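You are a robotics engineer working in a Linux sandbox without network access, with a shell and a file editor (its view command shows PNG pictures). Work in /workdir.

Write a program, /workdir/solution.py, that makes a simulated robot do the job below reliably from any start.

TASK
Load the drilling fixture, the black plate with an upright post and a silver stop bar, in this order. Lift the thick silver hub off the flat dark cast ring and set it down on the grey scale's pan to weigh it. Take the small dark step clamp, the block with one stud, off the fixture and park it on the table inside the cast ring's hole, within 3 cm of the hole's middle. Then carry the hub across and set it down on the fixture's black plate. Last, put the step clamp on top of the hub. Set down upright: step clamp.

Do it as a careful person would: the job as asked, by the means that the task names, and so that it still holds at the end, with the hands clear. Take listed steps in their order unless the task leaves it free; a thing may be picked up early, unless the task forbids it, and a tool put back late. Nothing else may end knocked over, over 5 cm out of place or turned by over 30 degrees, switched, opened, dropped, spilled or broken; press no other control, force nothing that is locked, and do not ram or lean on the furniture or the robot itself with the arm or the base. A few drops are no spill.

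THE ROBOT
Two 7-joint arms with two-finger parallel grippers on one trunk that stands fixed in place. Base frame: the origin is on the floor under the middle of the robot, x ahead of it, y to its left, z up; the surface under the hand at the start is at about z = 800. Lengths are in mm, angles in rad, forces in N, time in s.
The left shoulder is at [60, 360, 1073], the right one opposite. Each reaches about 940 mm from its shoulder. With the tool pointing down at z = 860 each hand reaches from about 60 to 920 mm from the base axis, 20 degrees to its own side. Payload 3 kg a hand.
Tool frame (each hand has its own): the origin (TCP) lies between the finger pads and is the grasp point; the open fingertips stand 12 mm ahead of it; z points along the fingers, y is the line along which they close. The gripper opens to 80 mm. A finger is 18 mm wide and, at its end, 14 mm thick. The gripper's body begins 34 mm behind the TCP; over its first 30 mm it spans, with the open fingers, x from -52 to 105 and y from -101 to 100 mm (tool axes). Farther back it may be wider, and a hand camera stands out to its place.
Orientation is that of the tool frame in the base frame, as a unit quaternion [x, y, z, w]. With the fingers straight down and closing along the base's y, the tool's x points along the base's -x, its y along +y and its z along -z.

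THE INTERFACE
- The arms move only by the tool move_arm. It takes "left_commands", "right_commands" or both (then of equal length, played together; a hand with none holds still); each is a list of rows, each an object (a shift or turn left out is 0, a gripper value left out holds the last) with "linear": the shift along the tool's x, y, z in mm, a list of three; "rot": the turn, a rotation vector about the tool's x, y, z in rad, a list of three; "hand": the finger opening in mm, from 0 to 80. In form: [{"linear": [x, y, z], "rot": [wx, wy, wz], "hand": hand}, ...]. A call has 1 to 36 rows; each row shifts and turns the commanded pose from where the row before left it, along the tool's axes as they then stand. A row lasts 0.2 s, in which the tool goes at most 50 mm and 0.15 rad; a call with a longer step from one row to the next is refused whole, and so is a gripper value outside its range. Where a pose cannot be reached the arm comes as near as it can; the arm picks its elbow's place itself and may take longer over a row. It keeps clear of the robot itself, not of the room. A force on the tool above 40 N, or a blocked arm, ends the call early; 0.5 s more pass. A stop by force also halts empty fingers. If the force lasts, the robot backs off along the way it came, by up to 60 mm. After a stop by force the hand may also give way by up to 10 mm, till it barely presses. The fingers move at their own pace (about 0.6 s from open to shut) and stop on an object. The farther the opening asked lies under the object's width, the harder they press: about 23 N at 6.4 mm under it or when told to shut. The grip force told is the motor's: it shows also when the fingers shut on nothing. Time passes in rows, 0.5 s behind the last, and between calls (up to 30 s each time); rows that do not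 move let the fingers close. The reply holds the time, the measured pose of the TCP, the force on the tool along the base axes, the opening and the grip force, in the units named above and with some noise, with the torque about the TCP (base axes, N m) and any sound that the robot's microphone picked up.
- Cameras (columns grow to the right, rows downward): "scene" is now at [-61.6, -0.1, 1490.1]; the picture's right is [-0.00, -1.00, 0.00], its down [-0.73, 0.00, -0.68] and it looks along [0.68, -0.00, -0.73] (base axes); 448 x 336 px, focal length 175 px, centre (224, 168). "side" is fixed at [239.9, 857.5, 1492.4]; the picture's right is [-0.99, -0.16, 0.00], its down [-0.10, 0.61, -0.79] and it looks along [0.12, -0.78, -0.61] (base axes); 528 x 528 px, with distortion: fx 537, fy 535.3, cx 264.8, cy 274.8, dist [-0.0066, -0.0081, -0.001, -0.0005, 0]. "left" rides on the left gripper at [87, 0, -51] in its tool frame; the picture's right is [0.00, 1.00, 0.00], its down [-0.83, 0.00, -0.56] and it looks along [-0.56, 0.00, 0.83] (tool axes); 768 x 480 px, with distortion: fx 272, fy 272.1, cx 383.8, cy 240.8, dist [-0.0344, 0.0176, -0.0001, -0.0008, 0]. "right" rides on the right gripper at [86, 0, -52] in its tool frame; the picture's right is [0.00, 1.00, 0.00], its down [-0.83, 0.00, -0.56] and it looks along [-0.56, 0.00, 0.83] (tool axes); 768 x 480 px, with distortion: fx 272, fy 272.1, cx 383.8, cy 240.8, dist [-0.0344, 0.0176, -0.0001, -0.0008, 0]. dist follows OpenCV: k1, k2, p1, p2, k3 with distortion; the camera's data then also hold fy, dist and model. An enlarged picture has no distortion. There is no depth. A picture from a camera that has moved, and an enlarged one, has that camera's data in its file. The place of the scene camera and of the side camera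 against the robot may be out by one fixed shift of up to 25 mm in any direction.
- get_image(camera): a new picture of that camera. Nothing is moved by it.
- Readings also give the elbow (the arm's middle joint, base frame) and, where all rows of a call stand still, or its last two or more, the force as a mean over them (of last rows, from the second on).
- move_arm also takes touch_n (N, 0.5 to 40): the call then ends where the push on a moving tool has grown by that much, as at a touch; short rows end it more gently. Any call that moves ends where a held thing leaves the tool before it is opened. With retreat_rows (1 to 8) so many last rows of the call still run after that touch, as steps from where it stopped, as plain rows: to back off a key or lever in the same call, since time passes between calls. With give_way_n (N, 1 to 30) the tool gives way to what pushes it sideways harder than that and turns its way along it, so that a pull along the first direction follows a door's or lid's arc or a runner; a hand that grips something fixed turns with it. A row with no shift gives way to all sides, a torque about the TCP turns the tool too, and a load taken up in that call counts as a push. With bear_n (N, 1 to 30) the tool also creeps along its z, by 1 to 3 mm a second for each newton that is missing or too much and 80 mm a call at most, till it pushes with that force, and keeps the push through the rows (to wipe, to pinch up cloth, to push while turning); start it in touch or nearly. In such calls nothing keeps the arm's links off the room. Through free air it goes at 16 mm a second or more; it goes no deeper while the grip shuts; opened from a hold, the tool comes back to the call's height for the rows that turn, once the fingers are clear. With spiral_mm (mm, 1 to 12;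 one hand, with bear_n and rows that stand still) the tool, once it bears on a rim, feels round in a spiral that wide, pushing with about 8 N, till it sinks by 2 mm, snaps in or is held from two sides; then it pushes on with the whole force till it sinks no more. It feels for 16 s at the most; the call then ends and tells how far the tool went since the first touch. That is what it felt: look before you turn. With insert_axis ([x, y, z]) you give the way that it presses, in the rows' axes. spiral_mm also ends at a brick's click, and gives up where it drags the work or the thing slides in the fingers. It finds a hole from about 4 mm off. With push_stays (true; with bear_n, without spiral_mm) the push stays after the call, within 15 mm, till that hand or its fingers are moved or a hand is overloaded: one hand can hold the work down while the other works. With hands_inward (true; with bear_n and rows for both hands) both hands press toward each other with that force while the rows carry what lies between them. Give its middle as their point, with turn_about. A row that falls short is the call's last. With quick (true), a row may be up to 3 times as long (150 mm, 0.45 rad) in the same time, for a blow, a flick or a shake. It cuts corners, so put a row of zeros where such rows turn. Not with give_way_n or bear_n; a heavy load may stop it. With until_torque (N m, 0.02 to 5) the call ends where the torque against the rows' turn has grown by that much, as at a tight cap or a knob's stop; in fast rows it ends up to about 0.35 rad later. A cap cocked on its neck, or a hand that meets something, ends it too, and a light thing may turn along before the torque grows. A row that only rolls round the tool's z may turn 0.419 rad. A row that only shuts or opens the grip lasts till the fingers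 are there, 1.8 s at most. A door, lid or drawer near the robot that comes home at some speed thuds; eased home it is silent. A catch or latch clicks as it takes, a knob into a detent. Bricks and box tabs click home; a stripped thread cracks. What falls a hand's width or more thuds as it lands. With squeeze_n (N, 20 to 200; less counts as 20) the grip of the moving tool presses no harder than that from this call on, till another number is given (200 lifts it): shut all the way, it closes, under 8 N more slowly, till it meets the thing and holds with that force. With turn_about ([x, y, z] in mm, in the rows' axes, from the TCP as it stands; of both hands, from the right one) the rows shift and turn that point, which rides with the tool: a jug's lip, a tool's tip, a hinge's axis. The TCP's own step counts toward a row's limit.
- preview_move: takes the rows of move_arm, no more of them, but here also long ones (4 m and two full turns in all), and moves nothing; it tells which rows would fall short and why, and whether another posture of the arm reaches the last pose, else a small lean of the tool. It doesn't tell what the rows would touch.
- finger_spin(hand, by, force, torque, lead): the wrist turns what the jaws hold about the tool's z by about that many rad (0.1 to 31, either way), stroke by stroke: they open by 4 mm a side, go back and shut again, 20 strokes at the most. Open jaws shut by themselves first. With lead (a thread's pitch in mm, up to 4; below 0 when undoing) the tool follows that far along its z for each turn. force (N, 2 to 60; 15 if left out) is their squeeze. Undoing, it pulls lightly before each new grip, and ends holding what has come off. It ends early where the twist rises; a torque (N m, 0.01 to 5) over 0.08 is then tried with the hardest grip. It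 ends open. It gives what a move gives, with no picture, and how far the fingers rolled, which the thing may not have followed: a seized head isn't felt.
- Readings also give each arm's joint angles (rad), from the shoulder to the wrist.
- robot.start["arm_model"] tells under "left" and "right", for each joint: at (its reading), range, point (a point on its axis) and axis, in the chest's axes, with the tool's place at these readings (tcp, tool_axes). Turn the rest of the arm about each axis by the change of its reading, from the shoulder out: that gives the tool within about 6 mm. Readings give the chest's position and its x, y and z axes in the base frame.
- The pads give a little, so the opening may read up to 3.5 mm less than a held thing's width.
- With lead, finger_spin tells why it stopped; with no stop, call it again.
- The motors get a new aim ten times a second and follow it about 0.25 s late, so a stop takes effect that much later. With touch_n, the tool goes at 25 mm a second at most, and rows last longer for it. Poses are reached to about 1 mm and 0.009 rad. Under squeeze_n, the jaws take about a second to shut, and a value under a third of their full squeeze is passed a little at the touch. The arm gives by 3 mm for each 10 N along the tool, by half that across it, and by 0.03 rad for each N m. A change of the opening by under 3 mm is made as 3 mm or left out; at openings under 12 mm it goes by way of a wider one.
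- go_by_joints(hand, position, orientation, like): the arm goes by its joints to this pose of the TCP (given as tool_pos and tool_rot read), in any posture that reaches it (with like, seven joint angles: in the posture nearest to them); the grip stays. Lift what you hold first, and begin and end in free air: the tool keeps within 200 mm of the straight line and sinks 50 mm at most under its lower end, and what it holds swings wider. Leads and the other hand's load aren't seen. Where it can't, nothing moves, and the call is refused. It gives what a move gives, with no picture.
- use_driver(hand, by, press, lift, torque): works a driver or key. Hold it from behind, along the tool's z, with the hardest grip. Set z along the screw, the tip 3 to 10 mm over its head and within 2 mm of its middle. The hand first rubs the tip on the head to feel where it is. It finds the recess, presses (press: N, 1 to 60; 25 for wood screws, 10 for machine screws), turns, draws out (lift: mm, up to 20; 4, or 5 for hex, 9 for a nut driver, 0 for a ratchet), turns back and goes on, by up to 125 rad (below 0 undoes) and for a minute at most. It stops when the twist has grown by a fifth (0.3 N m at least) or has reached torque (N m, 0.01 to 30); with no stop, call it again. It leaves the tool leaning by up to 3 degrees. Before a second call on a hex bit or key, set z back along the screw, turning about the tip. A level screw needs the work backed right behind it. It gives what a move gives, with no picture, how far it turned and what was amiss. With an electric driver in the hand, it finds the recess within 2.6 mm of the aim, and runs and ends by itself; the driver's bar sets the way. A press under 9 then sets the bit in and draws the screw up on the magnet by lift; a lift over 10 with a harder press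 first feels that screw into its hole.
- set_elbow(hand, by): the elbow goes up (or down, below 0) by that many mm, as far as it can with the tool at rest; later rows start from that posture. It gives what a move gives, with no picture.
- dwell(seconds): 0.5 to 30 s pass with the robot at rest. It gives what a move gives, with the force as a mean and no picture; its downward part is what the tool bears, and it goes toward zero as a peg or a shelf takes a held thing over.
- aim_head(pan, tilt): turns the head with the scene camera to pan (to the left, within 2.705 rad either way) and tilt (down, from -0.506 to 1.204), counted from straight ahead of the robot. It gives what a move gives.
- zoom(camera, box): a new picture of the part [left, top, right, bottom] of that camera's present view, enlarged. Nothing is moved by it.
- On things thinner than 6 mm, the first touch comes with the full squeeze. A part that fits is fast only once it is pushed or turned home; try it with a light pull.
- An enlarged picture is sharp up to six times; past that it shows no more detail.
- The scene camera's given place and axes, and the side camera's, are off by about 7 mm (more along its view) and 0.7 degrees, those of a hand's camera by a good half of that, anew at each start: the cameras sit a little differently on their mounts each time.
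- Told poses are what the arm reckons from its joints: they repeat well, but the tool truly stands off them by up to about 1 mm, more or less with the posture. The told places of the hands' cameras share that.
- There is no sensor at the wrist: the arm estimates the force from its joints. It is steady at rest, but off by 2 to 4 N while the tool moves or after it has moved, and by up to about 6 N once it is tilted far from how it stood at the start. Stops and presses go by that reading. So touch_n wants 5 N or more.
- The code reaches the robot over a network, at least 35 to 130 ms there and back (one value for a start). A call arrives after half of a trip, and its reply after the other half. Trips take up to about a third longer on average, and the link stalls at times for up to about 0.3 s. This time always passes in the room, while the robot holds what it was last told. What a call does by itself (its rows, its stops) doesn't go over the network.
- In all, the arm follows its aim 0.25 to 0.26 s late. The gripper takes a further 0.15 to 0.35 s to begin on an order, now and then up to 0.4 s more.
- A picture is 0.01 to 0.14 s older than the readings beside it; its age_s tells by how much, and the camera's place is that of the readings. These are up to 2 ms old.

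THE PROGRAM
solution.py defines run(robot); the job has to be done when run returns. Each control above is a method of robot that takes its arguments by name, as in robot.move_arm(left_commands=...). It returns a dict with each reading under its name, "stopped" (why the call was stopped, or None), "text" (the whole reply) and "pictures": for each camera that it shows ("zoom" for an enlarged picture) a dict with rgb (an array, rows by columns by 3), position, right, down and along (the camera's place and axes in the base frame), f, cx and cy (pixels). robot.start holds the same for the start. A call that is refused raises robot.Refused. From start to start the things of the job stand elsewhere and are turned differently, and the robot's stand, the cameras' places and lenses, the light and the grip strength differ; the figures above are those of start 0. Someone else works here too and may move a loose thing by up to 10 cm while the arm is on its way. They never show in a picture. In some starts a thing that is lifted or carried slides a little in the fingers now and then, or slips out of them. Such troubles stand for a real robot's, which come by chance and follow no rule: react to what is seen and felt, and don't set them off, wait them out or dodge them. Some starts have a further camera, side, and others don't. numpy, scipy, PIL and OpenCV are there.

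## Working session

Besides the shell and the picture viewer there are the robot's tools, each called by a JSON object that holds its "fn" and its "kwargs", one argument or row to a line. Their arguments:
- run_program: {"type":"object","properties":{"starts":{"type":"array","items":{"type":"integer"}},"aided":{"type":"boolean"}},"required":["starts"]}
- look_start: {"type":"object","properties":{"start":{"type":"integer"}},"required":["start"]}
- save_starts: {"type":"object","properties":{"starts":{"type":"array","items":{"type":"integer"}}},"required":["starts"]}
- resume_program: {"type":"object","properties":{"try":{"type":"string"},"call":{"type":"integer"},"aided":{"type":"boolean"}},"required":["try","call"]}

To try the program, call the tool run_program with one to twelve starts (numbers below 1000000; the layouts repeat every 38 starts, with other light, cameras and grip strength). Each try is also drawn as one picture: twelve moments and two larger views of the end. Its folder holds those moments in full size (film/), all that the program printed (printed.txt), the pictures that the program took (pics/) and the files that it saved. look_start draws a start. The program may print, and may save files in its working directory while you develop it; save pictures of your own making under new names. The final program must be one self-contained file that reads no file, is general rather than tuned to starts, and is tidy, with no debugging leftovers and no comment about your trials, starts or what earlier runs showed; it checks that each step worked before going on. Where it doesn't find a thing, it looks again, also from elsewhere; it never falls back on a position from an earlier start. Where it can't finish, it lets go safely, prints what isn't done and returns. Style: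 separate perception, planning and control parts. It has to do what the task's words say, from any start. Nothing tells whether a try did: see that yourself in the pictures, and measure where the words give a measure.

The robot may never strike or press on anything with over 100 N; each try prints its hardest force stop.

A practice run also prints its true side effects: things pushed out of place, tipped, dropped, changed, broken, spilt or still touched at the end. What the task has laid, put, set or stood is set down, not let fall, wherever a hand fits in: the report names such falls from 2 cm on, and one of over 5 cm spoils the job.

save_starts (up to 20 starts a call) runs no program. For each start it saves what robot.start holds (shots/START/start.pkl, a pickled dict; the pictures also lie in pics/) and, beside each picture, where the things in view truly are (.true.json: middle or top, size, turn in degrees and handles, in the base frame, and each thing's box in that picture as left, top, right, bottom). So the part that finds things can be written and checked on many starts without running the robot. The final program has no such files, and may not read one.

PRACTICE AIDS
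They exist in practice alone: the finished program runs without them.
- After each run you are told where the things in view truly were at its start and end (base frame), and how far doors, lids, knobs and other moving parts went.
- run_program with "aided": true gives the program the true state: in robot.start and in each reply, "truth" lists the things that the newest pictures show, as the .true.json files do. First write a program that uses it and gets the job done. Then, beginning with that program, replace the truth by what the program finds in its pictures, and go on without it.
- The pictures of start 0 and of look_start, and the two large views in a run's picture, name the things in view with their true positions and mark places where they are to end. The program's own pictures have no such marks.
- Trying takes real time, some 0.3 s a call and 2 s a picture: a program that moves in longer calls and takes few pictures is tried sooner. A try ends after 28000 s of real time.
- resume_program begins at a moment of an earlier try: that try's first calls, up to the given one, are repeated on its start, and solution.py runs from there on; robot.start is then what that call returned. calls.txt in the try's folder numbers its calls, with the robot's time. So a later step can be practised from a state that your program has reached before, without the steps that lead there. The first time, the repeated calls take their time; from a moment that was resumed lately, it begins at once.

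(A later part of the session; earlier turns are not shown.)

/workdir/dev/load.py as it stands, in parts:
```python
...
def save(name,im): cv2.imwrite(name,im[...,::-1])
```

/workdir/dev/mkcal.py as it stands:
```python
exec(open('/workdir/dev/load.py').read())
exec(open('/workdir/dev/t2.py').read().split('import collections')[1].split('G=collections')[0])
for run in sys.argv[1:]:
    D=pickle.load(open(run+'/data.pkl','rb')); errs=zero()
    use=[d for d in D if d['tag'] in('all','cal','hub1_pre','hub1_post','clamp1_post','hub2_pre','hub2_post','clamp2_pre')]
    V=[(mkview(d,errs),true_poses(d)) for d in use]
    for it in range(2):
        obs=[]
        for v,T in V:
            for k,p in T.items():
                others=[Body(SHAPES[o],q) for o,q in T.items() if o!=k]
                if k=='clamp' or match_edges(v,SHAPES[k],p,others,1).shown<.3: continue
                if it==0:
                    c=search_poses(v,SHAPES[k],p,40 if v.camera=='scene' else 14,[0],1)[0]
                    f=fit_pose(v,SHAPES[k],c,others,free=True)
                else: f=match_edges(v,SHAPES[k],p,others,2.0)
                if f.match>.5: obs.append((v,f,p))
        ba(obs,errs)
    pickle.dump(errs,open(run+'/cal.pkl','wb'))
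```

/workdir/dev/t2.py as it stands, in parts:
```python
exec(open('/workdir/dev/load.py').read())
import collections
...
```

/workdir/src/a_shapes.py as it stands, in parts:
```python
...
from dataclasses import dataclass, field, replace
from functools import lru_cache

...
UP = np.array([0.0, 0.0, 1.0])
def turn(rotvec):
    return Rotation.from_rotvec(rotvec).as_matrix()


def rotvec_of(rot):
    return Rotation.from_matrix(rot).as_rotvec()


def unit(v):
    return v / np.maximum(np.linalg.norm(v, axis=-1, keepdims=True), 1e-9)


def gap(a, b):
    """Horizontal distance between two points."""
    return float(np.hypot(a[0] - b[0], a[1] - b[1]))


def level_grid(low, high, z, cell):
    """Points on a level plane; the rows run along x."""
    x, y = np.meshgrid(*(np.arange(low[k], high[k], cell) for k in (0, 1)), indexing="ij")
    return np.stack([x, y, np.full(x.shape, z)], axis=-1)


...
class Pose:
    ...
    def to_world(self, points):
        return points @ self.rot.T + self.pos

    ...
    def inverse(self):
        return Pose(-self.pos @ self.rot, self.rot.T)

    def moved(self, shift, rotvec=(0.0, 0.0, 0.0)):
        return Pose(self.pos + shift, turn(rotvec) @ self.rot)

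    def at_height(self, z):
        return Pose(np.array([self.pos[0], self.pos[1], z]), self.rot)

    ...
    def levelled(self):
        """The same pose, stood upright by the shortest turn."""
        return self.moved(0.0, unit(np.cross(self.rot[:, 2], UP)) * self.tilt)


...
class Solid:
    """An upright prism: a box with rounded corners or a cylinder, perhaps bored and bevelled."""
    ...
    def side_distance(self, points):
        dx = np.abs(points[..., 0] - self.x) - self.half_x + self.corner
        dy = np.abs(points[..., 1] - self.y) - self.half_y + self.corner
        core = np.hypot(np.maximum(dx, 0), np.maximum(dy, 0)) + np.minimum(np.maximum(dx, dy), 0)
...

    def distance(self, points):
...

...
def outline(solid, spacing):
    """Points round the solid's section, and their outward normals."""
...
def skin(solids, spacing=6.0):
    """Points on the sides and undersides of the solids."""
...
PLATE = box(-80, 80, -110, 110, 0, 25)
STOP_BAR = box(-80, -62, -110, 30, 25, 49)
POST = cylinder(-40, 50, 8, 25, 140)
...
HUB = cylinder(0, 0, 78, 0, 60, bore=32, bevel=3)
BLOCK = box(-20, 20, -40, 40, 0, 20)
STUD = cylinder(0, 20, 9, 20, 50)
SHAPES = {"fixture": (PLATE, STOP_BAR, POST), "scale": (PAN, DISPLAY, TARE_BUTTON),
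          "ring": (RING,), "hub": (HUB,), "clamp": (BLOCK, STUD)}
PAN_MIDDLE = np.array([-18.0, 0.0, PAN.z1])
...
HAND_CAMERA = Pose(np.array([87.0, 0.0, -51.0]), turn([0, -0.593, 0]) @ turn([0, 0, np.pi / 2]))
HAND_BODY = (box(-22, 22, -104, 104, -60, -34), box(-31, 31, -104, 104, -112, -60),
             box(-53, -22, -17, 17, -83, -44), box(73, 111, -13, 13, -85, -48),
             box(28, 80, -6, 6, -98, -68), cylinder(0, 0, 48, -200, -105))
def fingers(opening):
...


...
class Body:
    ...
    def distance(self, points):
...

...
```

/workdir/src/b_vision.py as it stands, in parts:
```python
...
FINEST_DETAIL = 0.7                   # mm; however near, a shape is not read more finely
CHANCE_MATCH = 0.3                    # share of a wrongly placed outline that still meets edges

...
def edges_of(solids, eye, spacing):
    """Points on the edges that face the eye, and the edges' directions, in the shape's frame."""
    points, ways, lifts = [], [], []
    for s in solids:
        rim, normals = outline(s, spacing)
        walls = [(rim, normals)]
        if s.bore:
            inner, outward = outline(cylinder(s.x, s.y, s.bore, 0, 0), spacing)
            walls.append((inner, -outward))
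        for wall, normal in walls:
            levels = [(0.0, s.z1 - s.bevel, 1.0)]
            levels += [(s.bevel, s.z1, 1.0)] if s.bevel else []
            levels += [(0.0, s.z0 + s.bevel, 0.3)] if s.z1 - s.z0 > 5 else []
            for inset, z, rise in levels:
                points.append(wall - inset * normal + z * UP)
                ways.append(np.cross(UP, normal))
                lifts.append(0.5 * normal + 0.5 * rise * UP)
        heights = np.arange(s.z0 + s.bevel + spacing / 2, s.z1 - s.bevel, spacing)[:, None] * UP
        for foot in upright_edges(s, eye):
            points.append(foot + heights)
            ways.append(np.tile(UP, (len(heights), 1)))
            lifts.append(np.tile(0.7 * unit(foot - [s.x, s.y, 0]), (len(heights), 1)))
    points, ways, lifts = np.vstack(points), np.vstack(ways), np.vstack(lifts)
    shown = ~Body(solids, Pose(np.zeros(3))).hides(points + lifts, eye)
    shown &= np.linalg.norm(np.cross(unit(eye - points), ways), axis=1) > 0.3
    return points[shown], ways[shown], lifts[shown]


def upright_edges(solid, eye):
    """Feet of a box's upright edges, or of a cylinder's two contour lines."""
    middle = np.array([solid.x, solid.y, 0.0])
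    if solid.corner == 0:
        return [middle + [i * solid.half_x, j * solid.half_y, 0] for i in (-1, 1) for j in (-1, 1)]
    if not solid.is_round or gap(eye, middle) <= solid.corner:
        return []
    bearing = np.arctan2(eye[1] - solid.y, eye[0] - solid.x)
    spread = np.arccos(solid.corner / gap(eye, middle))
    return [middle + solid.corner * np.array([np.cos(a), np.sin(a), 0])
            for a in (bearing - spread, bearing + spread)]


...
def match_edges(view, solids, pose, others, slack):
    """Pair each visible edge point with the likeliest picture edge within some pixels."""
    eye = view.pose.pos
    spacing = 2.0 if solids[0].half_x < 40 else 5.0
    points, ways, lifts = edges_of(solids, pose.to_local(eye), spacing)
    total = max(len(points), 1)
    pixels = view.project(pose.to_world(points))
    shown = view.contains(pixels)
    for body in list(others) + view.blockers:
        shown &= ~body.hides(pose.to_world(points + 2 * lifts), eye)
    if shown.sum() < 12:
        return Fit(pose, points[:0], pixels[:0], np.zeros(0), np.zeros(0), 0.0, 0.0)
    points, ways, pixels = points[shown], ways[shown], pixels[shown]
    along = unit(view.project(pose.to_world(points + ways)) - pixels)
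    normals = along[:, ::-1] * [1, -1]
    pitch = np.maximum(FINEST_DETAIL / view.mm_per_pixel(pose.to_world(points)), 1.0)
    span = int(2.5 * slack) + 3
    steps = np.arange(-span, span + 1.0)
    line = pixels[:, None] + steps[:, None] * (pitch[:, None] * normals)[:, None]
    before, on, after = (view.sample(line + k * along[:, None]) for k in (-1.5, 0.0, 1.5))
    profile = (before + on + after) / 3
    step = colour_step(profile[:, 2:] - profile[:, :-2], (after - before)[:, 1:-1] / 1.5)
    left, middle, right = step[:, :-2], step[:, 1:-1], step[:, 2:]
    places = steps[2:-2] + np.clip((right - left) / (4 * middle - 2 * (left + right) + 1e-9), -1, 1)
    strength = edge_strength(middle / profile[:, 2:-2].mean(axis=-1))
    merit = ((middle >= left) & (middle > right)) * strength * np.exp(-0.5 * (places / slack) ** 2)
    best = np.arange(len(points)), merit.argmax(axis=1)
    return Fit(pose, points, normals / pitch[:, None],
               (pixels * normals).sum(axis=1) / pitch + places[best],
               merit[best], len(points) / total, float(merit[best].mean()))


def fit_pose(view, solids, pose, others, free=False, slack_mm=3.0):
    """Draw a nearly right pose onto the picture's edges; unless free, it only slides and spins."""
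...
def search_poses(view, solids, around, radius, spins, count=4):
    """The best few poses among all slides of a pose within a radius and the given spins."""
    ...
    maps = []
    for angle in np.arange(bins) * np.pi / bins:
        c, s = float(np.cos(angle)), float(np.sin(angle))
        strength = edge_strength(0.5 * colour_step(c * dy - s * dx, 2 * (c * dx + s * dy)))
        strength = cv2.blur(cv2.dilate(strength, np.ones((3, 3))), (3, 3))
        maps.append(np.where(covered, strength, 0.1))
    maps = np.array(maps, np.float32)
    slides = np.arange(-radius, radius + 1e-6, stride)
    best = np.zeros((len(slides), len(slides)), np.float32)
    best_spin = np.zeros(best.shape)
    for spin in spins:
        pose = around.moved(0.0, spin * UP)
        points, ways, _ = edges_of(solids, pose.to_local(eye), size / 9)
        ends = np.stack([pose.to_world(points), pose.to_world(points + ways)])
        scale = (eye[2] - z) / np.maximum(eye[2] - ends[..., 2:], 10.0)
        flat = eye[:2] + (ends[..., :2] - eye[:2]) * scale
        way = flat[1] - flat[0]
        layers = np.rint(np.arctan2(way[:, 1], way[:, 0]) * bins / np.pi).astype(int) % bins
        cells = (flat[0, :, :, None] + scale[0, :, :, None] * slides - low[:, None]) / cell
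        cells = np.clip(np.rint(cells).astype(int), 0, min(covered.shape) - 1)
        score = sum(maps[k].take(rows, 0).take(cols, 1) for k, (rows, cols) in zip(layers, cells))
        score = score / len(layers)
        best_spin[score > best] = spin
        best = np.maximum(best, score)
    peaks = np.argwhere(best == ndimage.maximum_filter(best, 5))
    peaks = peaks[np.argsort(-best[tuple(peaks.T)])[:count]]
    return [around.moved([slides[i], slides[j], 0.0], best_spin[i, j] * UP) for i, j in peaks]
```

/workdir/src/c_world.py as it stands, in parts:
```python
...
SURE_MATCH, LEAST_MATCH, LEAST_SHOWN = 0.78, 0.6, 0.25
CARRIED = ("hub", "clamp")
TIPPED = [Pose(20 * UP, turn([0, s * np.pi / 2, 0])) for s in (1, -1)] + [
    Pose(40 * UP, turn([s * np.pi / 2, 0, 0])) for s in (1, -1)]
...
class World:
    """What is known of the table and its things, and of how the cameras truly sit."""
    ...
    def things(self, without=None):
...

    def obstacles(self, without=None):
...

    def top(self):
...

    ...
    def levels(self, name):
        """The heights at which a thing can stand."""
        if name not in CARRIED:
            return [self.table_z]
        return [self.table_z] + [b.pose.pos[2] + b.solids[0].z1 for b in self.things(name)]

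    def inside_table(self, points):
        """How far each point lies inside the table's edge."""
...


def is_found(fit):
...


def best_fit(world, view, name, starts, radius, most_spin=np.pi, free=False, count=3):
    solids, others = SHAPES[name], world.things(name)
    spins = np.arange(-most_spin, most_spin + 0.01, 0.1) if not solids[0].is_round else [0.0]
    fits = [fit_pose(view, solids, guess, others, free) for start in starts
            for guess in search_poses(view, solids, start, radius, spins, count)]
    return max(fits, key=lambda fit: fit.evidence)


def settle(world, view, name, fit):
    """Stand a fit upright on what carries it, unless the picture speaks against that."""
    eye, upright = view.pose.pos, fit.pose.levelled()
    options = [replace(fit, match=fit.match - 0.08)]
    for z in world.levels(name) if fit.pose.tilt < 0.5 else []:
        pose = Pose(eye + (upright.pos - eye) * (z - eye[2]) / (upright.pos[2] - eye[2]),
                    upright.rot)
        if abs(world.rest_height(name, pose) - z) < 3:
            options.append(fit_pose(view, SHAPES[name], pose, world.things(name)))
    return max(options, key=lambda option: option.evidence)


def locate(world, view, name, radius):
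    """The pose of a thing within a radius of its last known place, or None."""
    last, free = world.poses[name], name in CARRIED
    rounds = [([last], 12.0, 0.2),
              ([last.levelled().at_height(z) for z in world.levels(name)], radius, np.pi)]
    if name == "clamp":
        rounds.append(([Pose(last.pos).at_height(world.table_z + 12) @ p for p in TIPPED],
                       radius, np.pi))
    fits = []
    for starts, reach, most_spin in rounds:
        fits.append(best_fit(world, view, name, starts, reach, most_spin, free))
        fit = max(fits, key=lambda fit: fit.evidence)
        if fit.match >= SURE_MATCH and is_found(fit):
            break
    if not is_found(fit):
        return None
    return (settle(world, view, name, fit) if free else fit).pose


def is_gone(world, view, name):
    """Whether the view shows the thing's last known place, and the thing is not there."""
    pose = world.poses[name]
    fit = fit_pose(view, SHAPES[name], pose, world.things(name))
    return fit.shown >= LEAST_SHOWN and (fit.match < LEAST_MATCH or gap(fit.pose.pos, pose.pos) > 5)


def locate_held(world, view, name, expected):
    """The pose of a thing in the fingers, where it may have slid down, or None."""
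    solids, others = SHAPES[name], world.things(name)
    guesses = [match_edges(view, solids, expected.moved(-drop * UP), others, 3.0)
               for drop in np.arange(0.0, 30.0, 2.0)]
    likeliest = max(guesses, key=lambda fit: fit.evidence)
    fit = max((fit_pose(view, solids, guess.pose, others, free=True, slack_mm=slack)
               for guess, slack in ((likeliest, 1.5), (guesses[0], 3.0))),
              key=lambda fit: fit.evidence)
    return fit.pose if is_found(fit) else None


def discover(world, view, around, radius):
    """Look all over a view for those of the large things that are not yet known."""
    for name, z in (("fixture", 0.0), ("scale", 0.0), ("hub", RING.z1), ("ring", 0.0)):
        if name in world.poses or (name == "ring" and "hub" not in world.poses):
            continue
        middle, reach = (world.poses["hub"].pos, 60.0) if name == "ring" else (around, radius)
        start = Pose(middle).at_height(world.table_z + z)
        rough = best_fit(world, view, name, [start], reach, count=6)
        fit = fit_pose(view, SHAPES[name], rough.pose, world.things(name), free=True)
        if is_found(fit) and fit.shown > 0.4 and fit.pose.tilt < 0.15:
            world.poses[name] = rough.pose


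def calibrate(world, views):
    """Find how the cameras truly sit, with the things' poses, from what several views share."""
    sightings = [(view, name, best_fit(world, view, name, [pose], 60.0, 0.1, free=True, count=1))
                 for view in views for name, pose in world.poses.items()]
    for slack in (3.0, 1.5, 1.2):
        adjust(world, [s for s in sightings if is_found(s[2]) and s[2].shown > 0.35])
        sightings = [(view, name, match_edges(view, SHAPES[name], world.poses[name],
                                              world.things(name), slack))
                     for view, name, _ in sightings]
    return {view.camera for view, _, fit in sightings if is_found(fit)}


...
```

```bash
cd /workdir && python - <<'EOF'
p='/workdir/src/b_vision.py'; s=open(p).read()
s=s.replace('''CHANCE_MATCH =''','''EDGE_WEAR = 0.45                      # mm by which rounding draws a sharp edge in
CHANCE_MATCH =''')
old=s[s.index('        for wall, normal in walls:'):s.index('                points.append(wall')]
new='''        levels = ([(0.0, s.z1 - s.bevel, 1.0), (s.bevel, s.z1, 1.0)] if s.bevel
                  else [(EDGE_WEAR, s.z1 - EDGE_WEAR / 2, 1.0)])
        if s.z1 - s.z0 > 5:
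            levels.append((0.0, s.z0 + s.bevel, 0.3) if s.bevel
                          else (EDGE_WEAR, s.z0 + EDGE_WEAR, 0.3))
        for wall, normal in walls:
            for inset, z, rise in levels:
'''
s=s.replace(old,new)
s=s.replace('lifts.append(0.5 * normal + 0.5 * rise * UP)','lifts.append(normal + rise * UP)').replace('np.tile(0.7 * unit(foot - [s.x, s.y, 0])','np.tile(1.5 * unit(foot - [s.x, s.y, 0])')
s=s.replace('pose.to_world(points + 2 * lifts)','pose.to_world(points + lifts)')
s=s.replace('''        return [middle + [i * solid.half_x, j * solid.half_y, 0] for i in (-1, 1) for j in (-1, 1)]''','''        return [middle + [i * (solid.half_x - EDGE_WEAR), j * (solid.half_y - EDGE_WEAR), 0]
                for i in (-1, 1) for j in (-1, 1)]''')
open(p,'w').write(s)
p='/workdir/src/c_world.py'; s=open(p).read()
old=s[s.index('def best_fit'):s.index('def settle')]
new='''def is_possible(world, view, name, fit):
    """Whether the pose keeps out of the table and the other things, as far as the view can tell."""
    points = Body(SHAPES[name], fit.pose).points()
    room = min([points[:, 2].min() - world.table_z]
               + [body.distance(points).min() for body in world.things(name)])
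    return room > -0.025 * np.linalg.norm(fit.pose.pos - view.pose.pos)


def fits_around(world, view, name, starts, radius, most_spin=np.pi, free=False, count=3):
    solids, others = SHAPES[name], world.things(name)
    spins = np.arange(-most_spin, most_spin + 0.01, 0.1) if not solids[0].is_round else [0.0]
    return [fit_pose(view, solids, guess, others, free) for start in starts
            for guess in search_poses(view, solids, start, radius, spins, count)]


def best(fits):
    return max(fits, key=lambda fit: fit.evidence, default=None)


'''
s=s.replace(old,new)
s=s.replace('return max(options, key=lambda option: option.evidence)','return best(options)')
old=s[s.index('def locate(world'):s.index('def is_gone')]
new='''def locate(world, view, name, radius):
    """The pose of a thing within a radius of its last known place, or None."""
    last, free = world.poses[name], name in CARRIED

    def search(starts, *limits):
        fits = fits_around(world, view, name, starts, *limits, free=free)
        return [fit for fit in fits if is_found(fit) and is_possible(world, view, name, fit)]

    fits = search([last], 12.0, 0.2)
    if not fits or best(fits).match < SURE_MATCH:
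        fits += search([last.levelled().at_height(z) for z in world.levels(name)], radius)
    if not fits and name == "clamp":
        fits = search([Pose(last.pos).at_height(world.table_z + 12) @ p for p in TIPPED], radius)
    if not fits:
        return None
    return (settle(world, view, name, best(fits)) if free else best(fits)).pose


'''
s=s.replace(old,new)
old=s[s.index('    likeliest = max('):s.index('    return fit.pose if is_found(fit) else None')]
new='''    fit = best(fit_pose(view, solids, guess.pose, others, free=True)
               for guess in (best(guesses), guesses[0]))
'''
s=s.replace(old,new)
s=s.replace('rough = best_fit(world, view, name, [start], reach, count=6)','rough = best(fits_around(world, view, name, [start], reach, count=6))')
s=s.replace('''[(view, name, best_fit(world, view, name, [pose], 60.0, 0.1, free=True, count=1))
                 for view in views for name, pose in world.poses.items()]''','''[(view, name, fit) for view in views for name, pose in world.poses.items()
                 for fit in fits_around(world, view, name, [pose], 60.0, 0.1, free=True, count=1)]''')
s=s.replace('''        return [self.table_z] + [b.pose.pos[2] + b.solids[0].z1 for b in self.things(name)]''','''        return [self.table_z] + [b.pose.pos[2] + b.solids[0].z1 for b in self.things(name)]''')
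open(p,'w').write(s)
p='/workdir/src/b_vision.py'; s=open(p).read()
s=s.replace("best = np.arange(len(points)), merit","chosen = np.arange(len(points)), merit").replace("places[best]","places[chosen]").replace("merit[best]","merit[chosen]")
s=s.replace("best = np.zeros((len(slides)","top = np.zeros((len(slides)").replace("best_spin = np.zeros(best.shape)","top_spin = np.zeros(top.shape)").replace("best_spin[score > best]","top_spin[score > top]").replace("best = np.maximum(best, score)","top = np.maximum(top, score)").replace("best == ndimage.maximum_filter(best, 5)","top == ndimage.maximum_filter(top, 5)").replace("-best[tuple","-top[tuple").replace("best_spin[i, j]","top_spin[i, j]")
open(p,'w').write(s)
EOF
export OMP_NUM_THREADS=1; (python dev/mkcal.py runs/010* && python dev/t5.py runs/010* > /tmp/a.txt 2>&1 &  python dev/mkcal.py runs/007* && python dev/t5.py runs/007* > /tmp/b.txt 2>&1; wait); cat /tmp/a.txt /tmp/b.txt
```

```text
runs/010_start12
   clamp1_hold/r:[1.5 0.2 1.1] tilt2.2(0) yaw-0 m0.84 s0.73 0.4s
   clamp1_over/r:[1.5 1.3 0.8] tilt2.3(0) yaw0 m0.86 s0.76 0.4s
runs/010_start13
   clamp1_hold/r:[ 0.6 -0.2  0.3] tilt2.0(0) yaw1 m0.84 s0.76 0.3s
runs/010_start14
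   clamp1_hold/r:[1.3 0.1 0.1] tilt2.4(0) yaw0 m0.80 s0.75 0.2s
   clamp1_over/r:[ 0.6 -0.1 -0.5] tilt2.2(0) yaw1 m0.83 s0.75 0.2s
runs/010_start15
   clamp1_hold/r:[0.7 0.3 0.3] tilt2.2(1) yaw0 m0.81 s0.76 0.3s
   clamp1_over/r:[1.1 0.3 0.3] tilt2.1(0) yaw0 m0.86 s0.75 0.3s
   lost/r:[-1.8  3.3  0.3] tilt9.3(9) yaw0 m0.77 s1.00 5.9s
   lost/s:[-1.3  3.2 -0.2] tilt9.2(9) yaw0 m0.81 s0.89 6.5s
runs/010_start16
   clamp1_hold/r:[0.1 0.4 0.9] tilt2.1(1) yaw0 m0.79 s0.76 0.2s
   clamp1_over/r:[0.5 0.4 0.7] tilt2.5(0) yaw1 m0.85 s0.76 0.2s
runs/010_start17
   clamp1_hold/r:[0.9 0.3 0.6] tilt2.2(0) yaw-0 m0.75 s0.76 0.3s
   clamp1_over/r:[1.1 0.7 0.6] tilt2.7(0) yaw0 m0.85 s0.76 0.4s
runs/010_start18
   clamp1_hold/r:[0.4 0.  0.1] tilt2.3(1) yaw-0 m0.81 s0.75 0.4s
   clamp1_over/r:[0.5 0.7 0.3] tilt2.1(0) yaw0 m0.83 s0.74 0.4s
runs/010_start2
   clamp1_hold/r:[0.1 0.1 0.1] tilt2.7(0) yaw-0 m0.86 s0.74 0.2s
   clamp1_over/r:[0.6 0.3 0.9] tilt2.2(0) yaw-0 m0.83 s0.75 0.3s
runs/010_start5
   clamp1_hold/r:[ 1.6 -0.4  1.3] tilt2.9(0) yaw0 m0.82 s0.75 0.5s
   clamp1_over/r:[ 1.  -1.2  0.4] tilt2.0(0) yaw1 m0.83 s0.75 0.4s
runs/010_start9
   clamp1_over/r:[0.7 1.  0.1] tilt2.6(0) yaw0 m0.85 s0.75 0.2s
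   clamp2_hold/r:[0.1 0.2 0.1] tilt2.3(1) yaw0 m0.86 s0.77 0.2s
runs/007_start1
   endF/s:[-1.4 -0.   0. ] tilt0.0(0) yaw0 m0.75 s1.00 8.6s
runs/007_start10
   clamp1_pre/r:[ -9.6 -12.    0. ] tilt0.0(0) yaw1 m0.87 s1.00 9.0s
   lost/r:NONE
runs/007_start11
   
runs/007_start2
   
runs/007_start4
   
runs/007_start6
   clamp2_post/r:[-0.2 -0.2  0. ] tilt0.0(0) yaw-0 m0.74 s1.00 6.0s
runs/007_start8
   clamp1_pre/r:[ 2.5 -2.   0. ] tilt0.0(0) yaw-0 m0.80 s1.00 5.6s
runs/007_start9
   clamp2_post/r:[-0.4  0.9  0. ] tilt0.0(0) yaw0 m0.74 s1.00 6.6s
```

```bash
cd /workdir && cat > src/d_plan.py <<'EOF'
# =============================================================================================
# Planning: the steps, how to hold a thing, and the way to carry it
# =============================================================================================

SIDES = {"left": 1.0, "right": -1.0}
SHOULDER = np.array([60.0, 360.0, 1073.0])
WRIST_TO_TCP, MOST_STRETCH = 207.0, 785.0
MIDDLE_YAW, YAW_RANGE = 1.2, 2.25     # of the wrist's travel; the middle lies outward
LEAST_ROOM, AMPLE_ROOM = 3.0, 20.0    # between the hand and anything else
CARRY_CLEARANCE = 12.0                # under a carried thing
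TABLE_MARGIN = 70.0


@dataclass(frozen=True)
class Grip:
    """Finger openings for one thing: to come and go, to hold, and as read while it is held."""
    loose: float
    tight: float
    least: float
    most: float
    play: float             # how far the thing may slide down before it needs a new grip


GRIPS = {"hub": Grip(loose=10, tight=80, least=28, most=40, play=7),
         "clamp": Grip(loose=36, tight=0, least=13, most=22, play=11)}


@dataclass(frozen=True)
class Step:
    words: str
    thing: str
    support: str
    place: np.ndarray       # of the thing's foot, in the support's frame
    leeway: float

    def goal(self, world):
        return world.poses[self.support].to_world(self.place)

    def is_done(self, world):
        pose, goal = world.poses[self.thing], self.goal(world)
        return (gap(pose.pos, goal) < self.leeway and abs(pose.pos[2] - goal[2]) < 5
                and pose.tilt < 0.08)


def hub_seat():
    """The place nearest the plate's middle where the hub stays clear of the bar and the post."""
    spots = level_grid((-60, -60), (60, 60), PLATE.z1, 1.0).reshape(-1, 3)
    room = np.minimum(STOP_BAR.side_distance(spots), POST.side_distance(spots)) - HUB.corner
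    spots = spots[room >= 8]
    return spots[np.linalg.norm(spots, axis=1).argmin()]


STEPS = (Step("weigh the hub on the scale", "hub", "scale", PAN_MIDDLE, 25),
         Step("park the clamp in the ring's hole", "clamp", "ring", np.zeros(3), 20),
         Step("set the hub on the fixture's plate", "hub", "fixture", hub_seat(), 20),
         Step("put the clamp on the hub", "clamp", "hub", HUB.z1 * UP, 15))


def tool_down(yaw, lean=0.0):
    """Fingers down; at no yaw the hand's camera is on the robot's side."""
    return turn(yaw * UP) @ np.diag([-1.0, 1.0, -1.0]) @ turn([0.0, lean, 0.0])


def yaw_of(tool):
    return float(np.arctan2(-tool.rot[0, 1], tool.rot[1, 1]))


def middle_yaw(hand):
    return -SIDES[hand] * MIDDLE_YAW


def stretch(hand, positions, rot=tool_down(0.0)):
    wrist = positions - WRIST_TO_TCP * rot[:, 2]
    return np.linalg.norm(wrist - SHOULDER * [1, SIDES[hand], 1], axis=-1)


def reaches(hand, tool):
    twist = (yaw_of(tool) - middle_yaw(hand) + np.pi) % (2 * np.pi) - np.pi
    return stretch(hand, tool.pos, tool.rot) < MOST_STRETCH and abs(twist) < YAW_RANGE


def park_pose(hand):
    """Out of the head's view of the table and of the other arm's way."""
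    return Pose(np.array([380.0, SIDES[hand] * 500.0, 1180.0]), tool_down(0.0))


def travel_height(world):
    return world.top() + 35.0


def lookouts(world, hand, targets):
    """Tool poses that show up to three places to the hand's camera, each from another side."""
    poses = []
    for target, (yaw, lean) in zip(cycle(targets), ((0.0, 0.5), (1.5, 0.15), (-0.9, 0.3))):
        rot = tool_down(-SIDES[hand] * yaw, lean)
        eye, sight = rot @ HAND_CAMERA.pos, rot @ HAND_CAMERA.rot[:, 2]
        z = travel_height(world) + 25.0
        tool = Pose(target + sight * (z + eye[2] - target[2]) / sight[2] - eye, rot)
        inward = unit((SHOULDER * [1, SIDES[hand], 1] - tool.pos) * [1, 1, 0])
        poses.append(tool.moved(inward * max(stretch(hand, tool.pos, rot) - 740.0, 0.0)))
    return poses


def backed_off(tool, z):
    """The tool drawn up to a height, in the plane between its fingers."""
    way = UP - tool.rot[2, 1] * tool.rot[:, 1]
    return tool.moved(way * (z - tool.pos[2]) / way[2])


def holds(name):
    """The ways to hold a thing: tool poses in its frame, each with a price."""
    for spin in np.arange(24) * np.pi / 12:
        if name == "hub":
            yield Pose((HUB.z1 - 5.0) * UP, tool_down(spin)), 0.0
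            continue
        for lean in (0.0, 0.22, -0.22, 0.44, -0.44, 0.66, -0.66):
            fingertip = 12 * np.cos(lean) + 9 * abs(np.sin(lean))
            tool = Pose(np.array([STUD.x, STUD.y, BLOCK.z1 + fingertip + 3.5]),
                        tool_down(spin, lean))
            yield tool, 15 * abs(lean) + 4 * abs(np.sin(spin))


def hand_room(world, name, tool):
    """Least distance from the hand, opened for a thing, to everything but that thing."""
    points = Body(HAND_BODY + fingers(GRIPS[name].loose), tool).points()
    points = points[points[:, 2] < world.top() + AMPLE_ROOM]
    return min([AMPLE_ROOM, points[:, 2].min() - world.table_z]
               + [body.distance(points).min() for body in world.obstacles(name)])


@dataclass(frozen=True)
class Transfer:
    """One pick and set-down; with a spot, the thing only gets that far."""
    hand: str
    hold: Pose
    place: Pose             # of the tool, at the set-down
    spot: np.ndarray = None


def transfers(world, name, goal, spot=None):
    """The ways to bring a thing upright to a goal in one go, the best first."""
    pose = world.poses[name]
    rated = []
    for hold, price in holds(name):
        tools = pose @ hold, Pose(goal, pose.levelled().rot) @ hold
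        hands = [hand for hand in SIDES if all(reaches(hand, tool) for tool in tools)]
        if not hands or abs(tools[0].rot[2, 1]) > 0.5 or tools[0].rot[2, 2] > -0.5:
            continue
        room = min(hand_room(world, name, tool) for tool in tools)
        for hand in hands if room >= LEAST_ROOM else []:
            strain = (max(stretch(hand, tool.pos, tool.rot) for tool in tools) / 50
                      + 2 * abs(yaw_of(tools[0])))
            rated.append((price + strain - room, Transfer(hand, hold, tools[1], spot)))
    return [transfer for _, transfer in sorted(rated, key=lambda pair: pair[0])]


def rest_spots(world, name, pose, radius, room):
    """Places round a pose where the thing would stand level, with room about it."""
    spots = level_grid(pose.pos - radius, pose.pos + radius, 0.0, radius / 25).reshape(-1, 3)
    spots = spots[world.inside_table(spots) > TABLE_MARGIN + SHAPES[name][0].half_y]
    foot = skin(SHAPES[name][:1], 10.0)
    foot = spots[:, None] + foot[foot[:, 2] == 0] @ pose.levelled().rot.T
    spots[:, 2] = world.ground(foot, name).min(axis=1)
    return spots[world.ground(foot, name, room).max(axis=1) < spots[:, 2] + 1]


def refuge(world, name, pose, goal):
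    """The place where a badly held thing is soonest put down, which may be its goal."""
    spots = np.vstack([goal, rest_spots(world, name, pose, 125.0, 8.0)])
    ways = np.linalg.norm(spots - pose.pos, axis=1) + 2 * np.maximum(spots[:, 2] - pose.pos[2], 0)
    ways[0] -= 25.0
    return spots[ways.argmin()]


def plan_transfers(world, step):
    """Transfers for a step, the best first: straight there, else to a spot on the table."""
    name, pose, goal = step.thing, world.poses[step.thing], step.goal(world)
    yield from transfers(world, name, goal)
    for room in (20.0, 8.0):
        spots = rest_spots(world, name, Pose((pose.pos + goal) / 2, pose.rot), 250.0, room)
        serves = [[np.maximum(stretch(hand, spots + 50 * UP), stretch(hand, end + 50 * UP))
                   for hand in SIDES] for end in (pose.pos, goal)]
        spots = spots[(np.min(serves, axis=1).max(axis=0) < MOST_STRETCH - 10)
                      & (spots[:, 2] < world.table_z + 1)]
        ways = 2 * np.linalg.norm(spots - pose.pos, axis=1) + np.linalg.norm(spots - goal, axis=1)
        for spot in spots[np.argsort(ways)[:40:5]]:
            yield from transfers(world, name, spot, spot)[:3]


def load_points(name, tool, held):
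    """Points on the hand and the thing in it."""
    hand = HAND_BODY + fingers(GRIPS[name].most)
    return np.vstack([tool.to_world(skin(hand)), (tool @ held).to_world(skin(SHAPES[name], 4.0))])


def righting(world, name, tool, held):
    """Tool poses that raise a tilted thing clear of what is under it and turn it upright."""
    thing = tool @ held
    upright = rotvec_of(thing.levelled().rot @ thing.rot.T)
    poses = [tool.moved(0.0, share * upright) for share in np.linspace(0, 1, 7)]
    points = np.vstack([load_points(name, pose, held) for pose in poses])
    rise = (world.ground(points, name, 4.0) - points[:, 2]).max() + CARRY_CLEARANCE / 2
    return [pose.moved(max(rise, 0.0) * UP) for pose in poses]


def touching_heights(world, name, load, low, high, cell):
    """For each cell of a grid, the height at which the load would touch something."""
    load = load[load[:, 2] < world.top() - world.table_z]
    pad = int(np.abs(load[:, :2]).max() / cell) + 2
    grid = level_grid(low - pad * cell, high + pad * cell, world.table_z, cell)
    ground = world.ground(grid, name, 3.0).astype(np.float32)
    rows, cols = np.array(ground.shape) - 2 * pad
    load = load[np.argsort(load[:, 2])]
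    cells, lowest = np.unique(np.rint(load[:, :2] / cell).astype(int) + pad, axis=0,
                              return_index=True)
    heights = np.zeros((rows, cols), np.float32)
    for (i, j), z in zip(cells, load[lowest, 2].astype(np.float32)):
        np.maximum(heights, ground[i:i + rows, j:j + cols] - z, out=heights)
    return heights


def cheapest_path(costs, start, end):
    """Cells of the cheapest way through a grid of costs per length."""
    index = np.arange(costs.size).reshape(costs.shape)
    pairs = [(index[:-1], index[1:], 1.0), (index[:, :-1], index[:, 1:], 1.0),
             (index[:-1, :-1], index[1:, 1:], 2 ** 0.5), (index[:-1, 1:], index[1:, :-1], 2 ** 0.5)]
    a, b = (np.concatenate([pair[k].ravel() for pair in pairs]) for k in (0, 1))
    lengths = np.concatenate([np.full(pair[0].size, pair[2]) for pair in pairs])
    graph = sparse.csr_matrix((lengths * (costs.flat[a] + costs.flat[b]), (a, b)),
                              shape=(costs.size,) * 2)
    _, towards_end = dijkstra(graph, False, index[tuple(end)], return_predecessors=True)
    path = [index[tuple(start)]]
    while towards_end[path[-1]] >= 0:
        path.append(towards_end[path[-1]])
    return np.unravel_index(path, costs.shape)


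def plan_route(world, name, hand, tool, held, goal):
    """Places for the held thing that lead to just above its goal, low and clear all the way."""
    cell = 2.0
    start = (tool @ held).pos
    low = start - cell * np.ceil((np.maximum(start - goal, 0) + 200) / cell)
    high = low + cell * (np.ceil((np.maximum(start, goal) + 200 - low) / cell) + 0.5)
    grid = level_grid(low, high, start[2], cell)
    floor = touching_heights(world, name, load_points(name, tool, held) - start, low, high, cell)
    fall = floor + CARRY_CLEARANCE - world.ground(grid, name)
    costs = 1 + (fall / 20) ** 2
    for margin in (6, 14, 24):
        costs += (ndimage.maximum_filter(floor, int(2 * margin / cell) + 1) - floor) / 25
    costs += 100 * (world.inside_table(grid) < TABLE_MARGIN)
    costs += 100 * (stretch(hand, grid + tool.pos - start, tool.rot) > MOST_STRETCH)
    path = cheapest_path(costs, *(np.rint((p - low)[:2] / cell).astype(int) for p in (start, goal)))
    places = grid[path]
    places[-1, :2] = goal[:2]
    needed = floor[path] + CARRY_CLEARANCE
    apart = np.abs(lengths_along(places)[:, None] - lengths_along(places))
    ramps = (needed - 3 * np.maximum(apart - 10, 0)).max(axis=1)
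    places[:, 2] = np.maximum(ramps, start[2] - 3 * apart[0])
    return np.vstack([start, places])


def lengths_along(places):
    return np.concatenate([[0.0], np.linalg.norm(np.diff(places, axis=0), axis=1).cumsum()])


def first_leg(places, length, step):
    """Evenly spaced places along the first of some equal legs of a route."""
    along = lengths_along(places)
    end = along[-1] / max(round(along[-1] / length), 1)
    marks = np.linspace(0, end, int(end / step) + 2)[1:]
    return np.stack([np.interp(marks, along, places[:, k]) for k in range(3)], axis=1)


EOF
sed -i 's/^from functools import lru_cache/from functools import lru_cache\nfrom itertools import cycle, islice/' src/a_shapes.py
cat > dev/t7.py <<'EOF'
exec(open('/workdir/dev/load.py').read())
import matplotlib; matplotlib.use('Agg'); import matplotlib.pyplot as plt
np.set_printoptions(precision=1,suppress=True,linewidth=200)
def mkworld(F):
    w=World(); F=np.array([*F,800.])
    w.poses={'fixture':Pose(F),'scale':Pose(F+[80,230,0]),'ring':Pose(F+[110,-230,0]),'hub':Pose(F+[110,-230,16]),'clamp':Pose(F+[10,-30,25])}
    w.table_corners=np.array([[F[0]-160,-550],[F[0]+460,-550],[F[0]+460,550],[F[0]-160,550]])
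    w.clutter=[Body((Solid(0,0,72,24,0,60),),Pose(F+[338,0,0]))]
    return w
if __name__=='__main__':
  print(hub_seat())
  fig,ax=plt.subplots(2,4,figsize=(20,11),height_ratios=[2,1])
  for c,F in enumerate([(400,-25),(553,0),(480,190),(480,-170)]):
    w=mkworld(F)
    if c==2: w.poses['clamp']=w.poses['clamp'].moved([-16,60,0])
    for b in w.obstacles():
        for s in b.solids:
            o=b.pose.to_world(outline(s,4)[0]); ax[0,c].plot(-o[:,1],o[:,0],'k',lw=.5)
    for st in STEPS:
        while not st.is_done(w):
            t=time.time(); tr=next(plan_transfers(w,st)); t1=time.time()-t
            tool=w.poses[st.thing]@tr.hold; goal=st.goal(w) if tr.spot is None else tr.spot
            t=time.time(); r=plan_route(w,st.thing,tr.hand,tool,tr.hold.inverse(),goal); t2=time.time()-t
            room=min(min(b.distance(load_points(st.thing,tool.moved(p-r[0]),tr.hold.inverse())).min() for b in w.obstacles(st.thing)) for p in r[1::3])
            print(F,st.words,tr.hand,'yaw %.2f lean %.2f'%(yaw_of(tool),np.arcsin(tool.rot[2,0])),tr.spot,'%.1fs %.1fs len %d room %.1f handroom %.1f'%(t1,t2,lengths_along(r)[-1],room,hand_room(w,st.thing,tool)))
            ax[0,c].plot(-r[:,1],r[:,0]); ax[1,c].plot(lengths_along(r*[1,1,0]),r[:,2])
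            w.poses[st.thing]=Pose(goal,w.poses[st.thing].rot)
    ax[0,c].set_aspect('equal')
  plt.tight_layout(); plt.savefig('m1.png',dpi=90)
EOF
python dev/t7.py
```

```text
Traceback (most recent call last):
  File "/workdir/dev/t7.py", line 2, in <module>
    import matplotlib; matplotlib.use('Agg'); import matplotlib.pyplot as plt
    ^^^^^^^^^^^^^^^^^
ModuleNotFoundError: No module named 'matplotlib'
```

```bash
cd /workdir && cat > dev/t7.py <<'EOF'
exec(open('/workdir/dev/load.py').read())
np.set_printoptions(precision=1,suppress=True,linewidth=200)
def mkworld(F):
    w=World(); F=np.array([*F,800.])
    w.poses={'fixture':Pose(F),'scale':Pose(F+[80,230,0]),'ring':Pose(F+[110,-230,0]),'hub':Pose(F+[110,-230,16]),'clamp':Pose(F+[10,-30,25])}
    w.table_corners=np.array([[F[0]-160,-550],[F[0]+460,-550],[F[0]+460,550],[F[0]-160,550]])
    w.clutter=[Body((Solid(0,0,72,24,0,60),),Pose(F+[338,0,0]))]
    return w
def line(im,P,c): cv2.polylines(im,[np.int32(np.array(P)*16)],False,c,1,cv2.LINE_AA,4)
if __name__=='__main__':
  print(hub_seat()); ims=[]
  for c,F in enumerate([(400,-25),(553,0),(480,190),(480,-170)]):
    w=mkworld(F); im=np.full((700,800,3),255,np.uint8); ims.append(im)
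    top=lambda o:np.stack([400-(o[:,1]-F[1]),400-(o[:,0]-F[0])],1)
    if c==2: w.poses['clamp']=w.poses['clamp'].moved([-16,60,0])
    for b in w.obstacles():
        for s in b.solids: line(im,top(b.pose.to_world(outline(s,4)[0])),(0,0,0))
    for st,col in zip(STEPS,[(255,0,0),(0,160,0),(0,0,255),(200,0,200)]):
        while not st.is_done(w):
            t=time.time(); tr=next(plan_transfers(w,st)); t1=time.time()-t
            tool=w.poses[st.thing]@tr.hold; goal=st.goal(w) if tr.spot is None else tr.spot
            t=time.time(); r=plan_route(w,st.thing,tr.hand,tool,tr.hold.inverse(),goal); t2=time.time()-t
            room=min(min(b.distance(load_points(st.thing,tool.moved(p-r[0]),tr.hold.inverse())).min() for b in w.obstacles(st.thing)) for p in r[1::3])
            print(F,st.words,tr.hand,'yaw %.2f lean %.2f'%(yaw_of(tool),np.arcsin(tool.rot[2,0])),tr.spot,'%.1fs %.1fs len %d room %.1f handroom %.1f'%(t1,t2,lengths_along(r)[-1],room,hand_room(w,st.thing,tool)))
            line(im,top(r),col); line(im,np.stack([20+lengths_along(r*[1,1,0]),690-(r[:,2]-800)*1.5],1),col)
            w.poses[st.thing]=Pose(goal,w.poses[st.thing].rot)
  save('m1.png',np.vstack([np.hstack(ims[:2]),np.hstack(ims[2:])]))
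EOF
python dev/t7.py
```

```text
[ 24. -19.  25.]
(400, -25) weigh the hub on the scale right yaw -0.00 lean 0.00 None 0.1s 0.3s len 581 room 5.0 handroom 20.0
(400, -25) park the clamp in the ring's hole right yaw -0.26 lean 0.00 None 0.6s 0.2s len 270 room 12.0 handroom 20.0
(400, -25) set the hub on the fixture's plate left yaw -0.00 lean 0.00 None 0.1s 0.2s len 350 room 12.0 handroom 20.0
(400, -25) put the clamp on the hub right yaw -0.00 lean 0.00 None 0.5s 0.2s len 437 room 12.0 handroom 18.2
(553, 0) weigh the hub on the scale right yaw -0.00 lean 0.00 [719. -40. 800.] 0.3s 0.1s len 237 room 5.0 handroom 20.0
(553, 0) weigh the hub on the scale left yaw -0.00 lean 0.00 None 0.1s 0.2s len 386 room 7.8 handroom 20.0
(553, 0) park the clamp in the ring's hole right yaw -0.26 lean 0.00 None 0.5s 0.2s len 270 room 12.0 handroom 20.0
(553, 0) set the hub on the fixture's plate left yaw -0.00 lean 0.00 None 0.1s 0.2s len 350 room 12.0 handroom 20.0
(553, 0) put the clamp on the hub right yaw -0.00 lean 0.00 None 0.4s 0.1s len 437 room 12.0 handroom 18.2
(480, 190) weigh the hub on the scale left yaw -0.00 lean 0.00 None 0.1s 0.2s len 510 room 12.0 handroom 20.0
(480, 190) park the clamp in the ring's hole left yaw 0.52 lean 0.44 None 0.6s 0.2s len 351 room 6.1 handroom 7.3
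(480, 190) set the hub on the fixture's plate left yaw -0.00 lean 0.00 None 0.1s 0.2s len 350 room 12.0 handroom 20.0
(480, 190) put the clamp on the hub left yaw -0.00 lean 0.00 None 0.5s 0.2s len 437 room 12.0 handroom 18.2
(480, -170) weigh the hub on the scale right yaw -0.00 lean 0.00 None 0.1s 0.2s len 581 room 5.0 handroom 20.0
(480, -170) park the clamp in the ring's hole right yaw -0.26 lean 0.00 None 0.5s 0.2s len 270 room 12.0 handroom 20.0
(480, -170) set the hub on the fixture's plate right yaw -0.00 lean 0.00 None 0.1s 0.2s len 350 room 12.0 handroom 20.0
(480, -170) put the clamp on the hub right yaw -0.00 lean 0.00 None 0.4s 0.2s len 437 room 12.0 handroom 18.2
```

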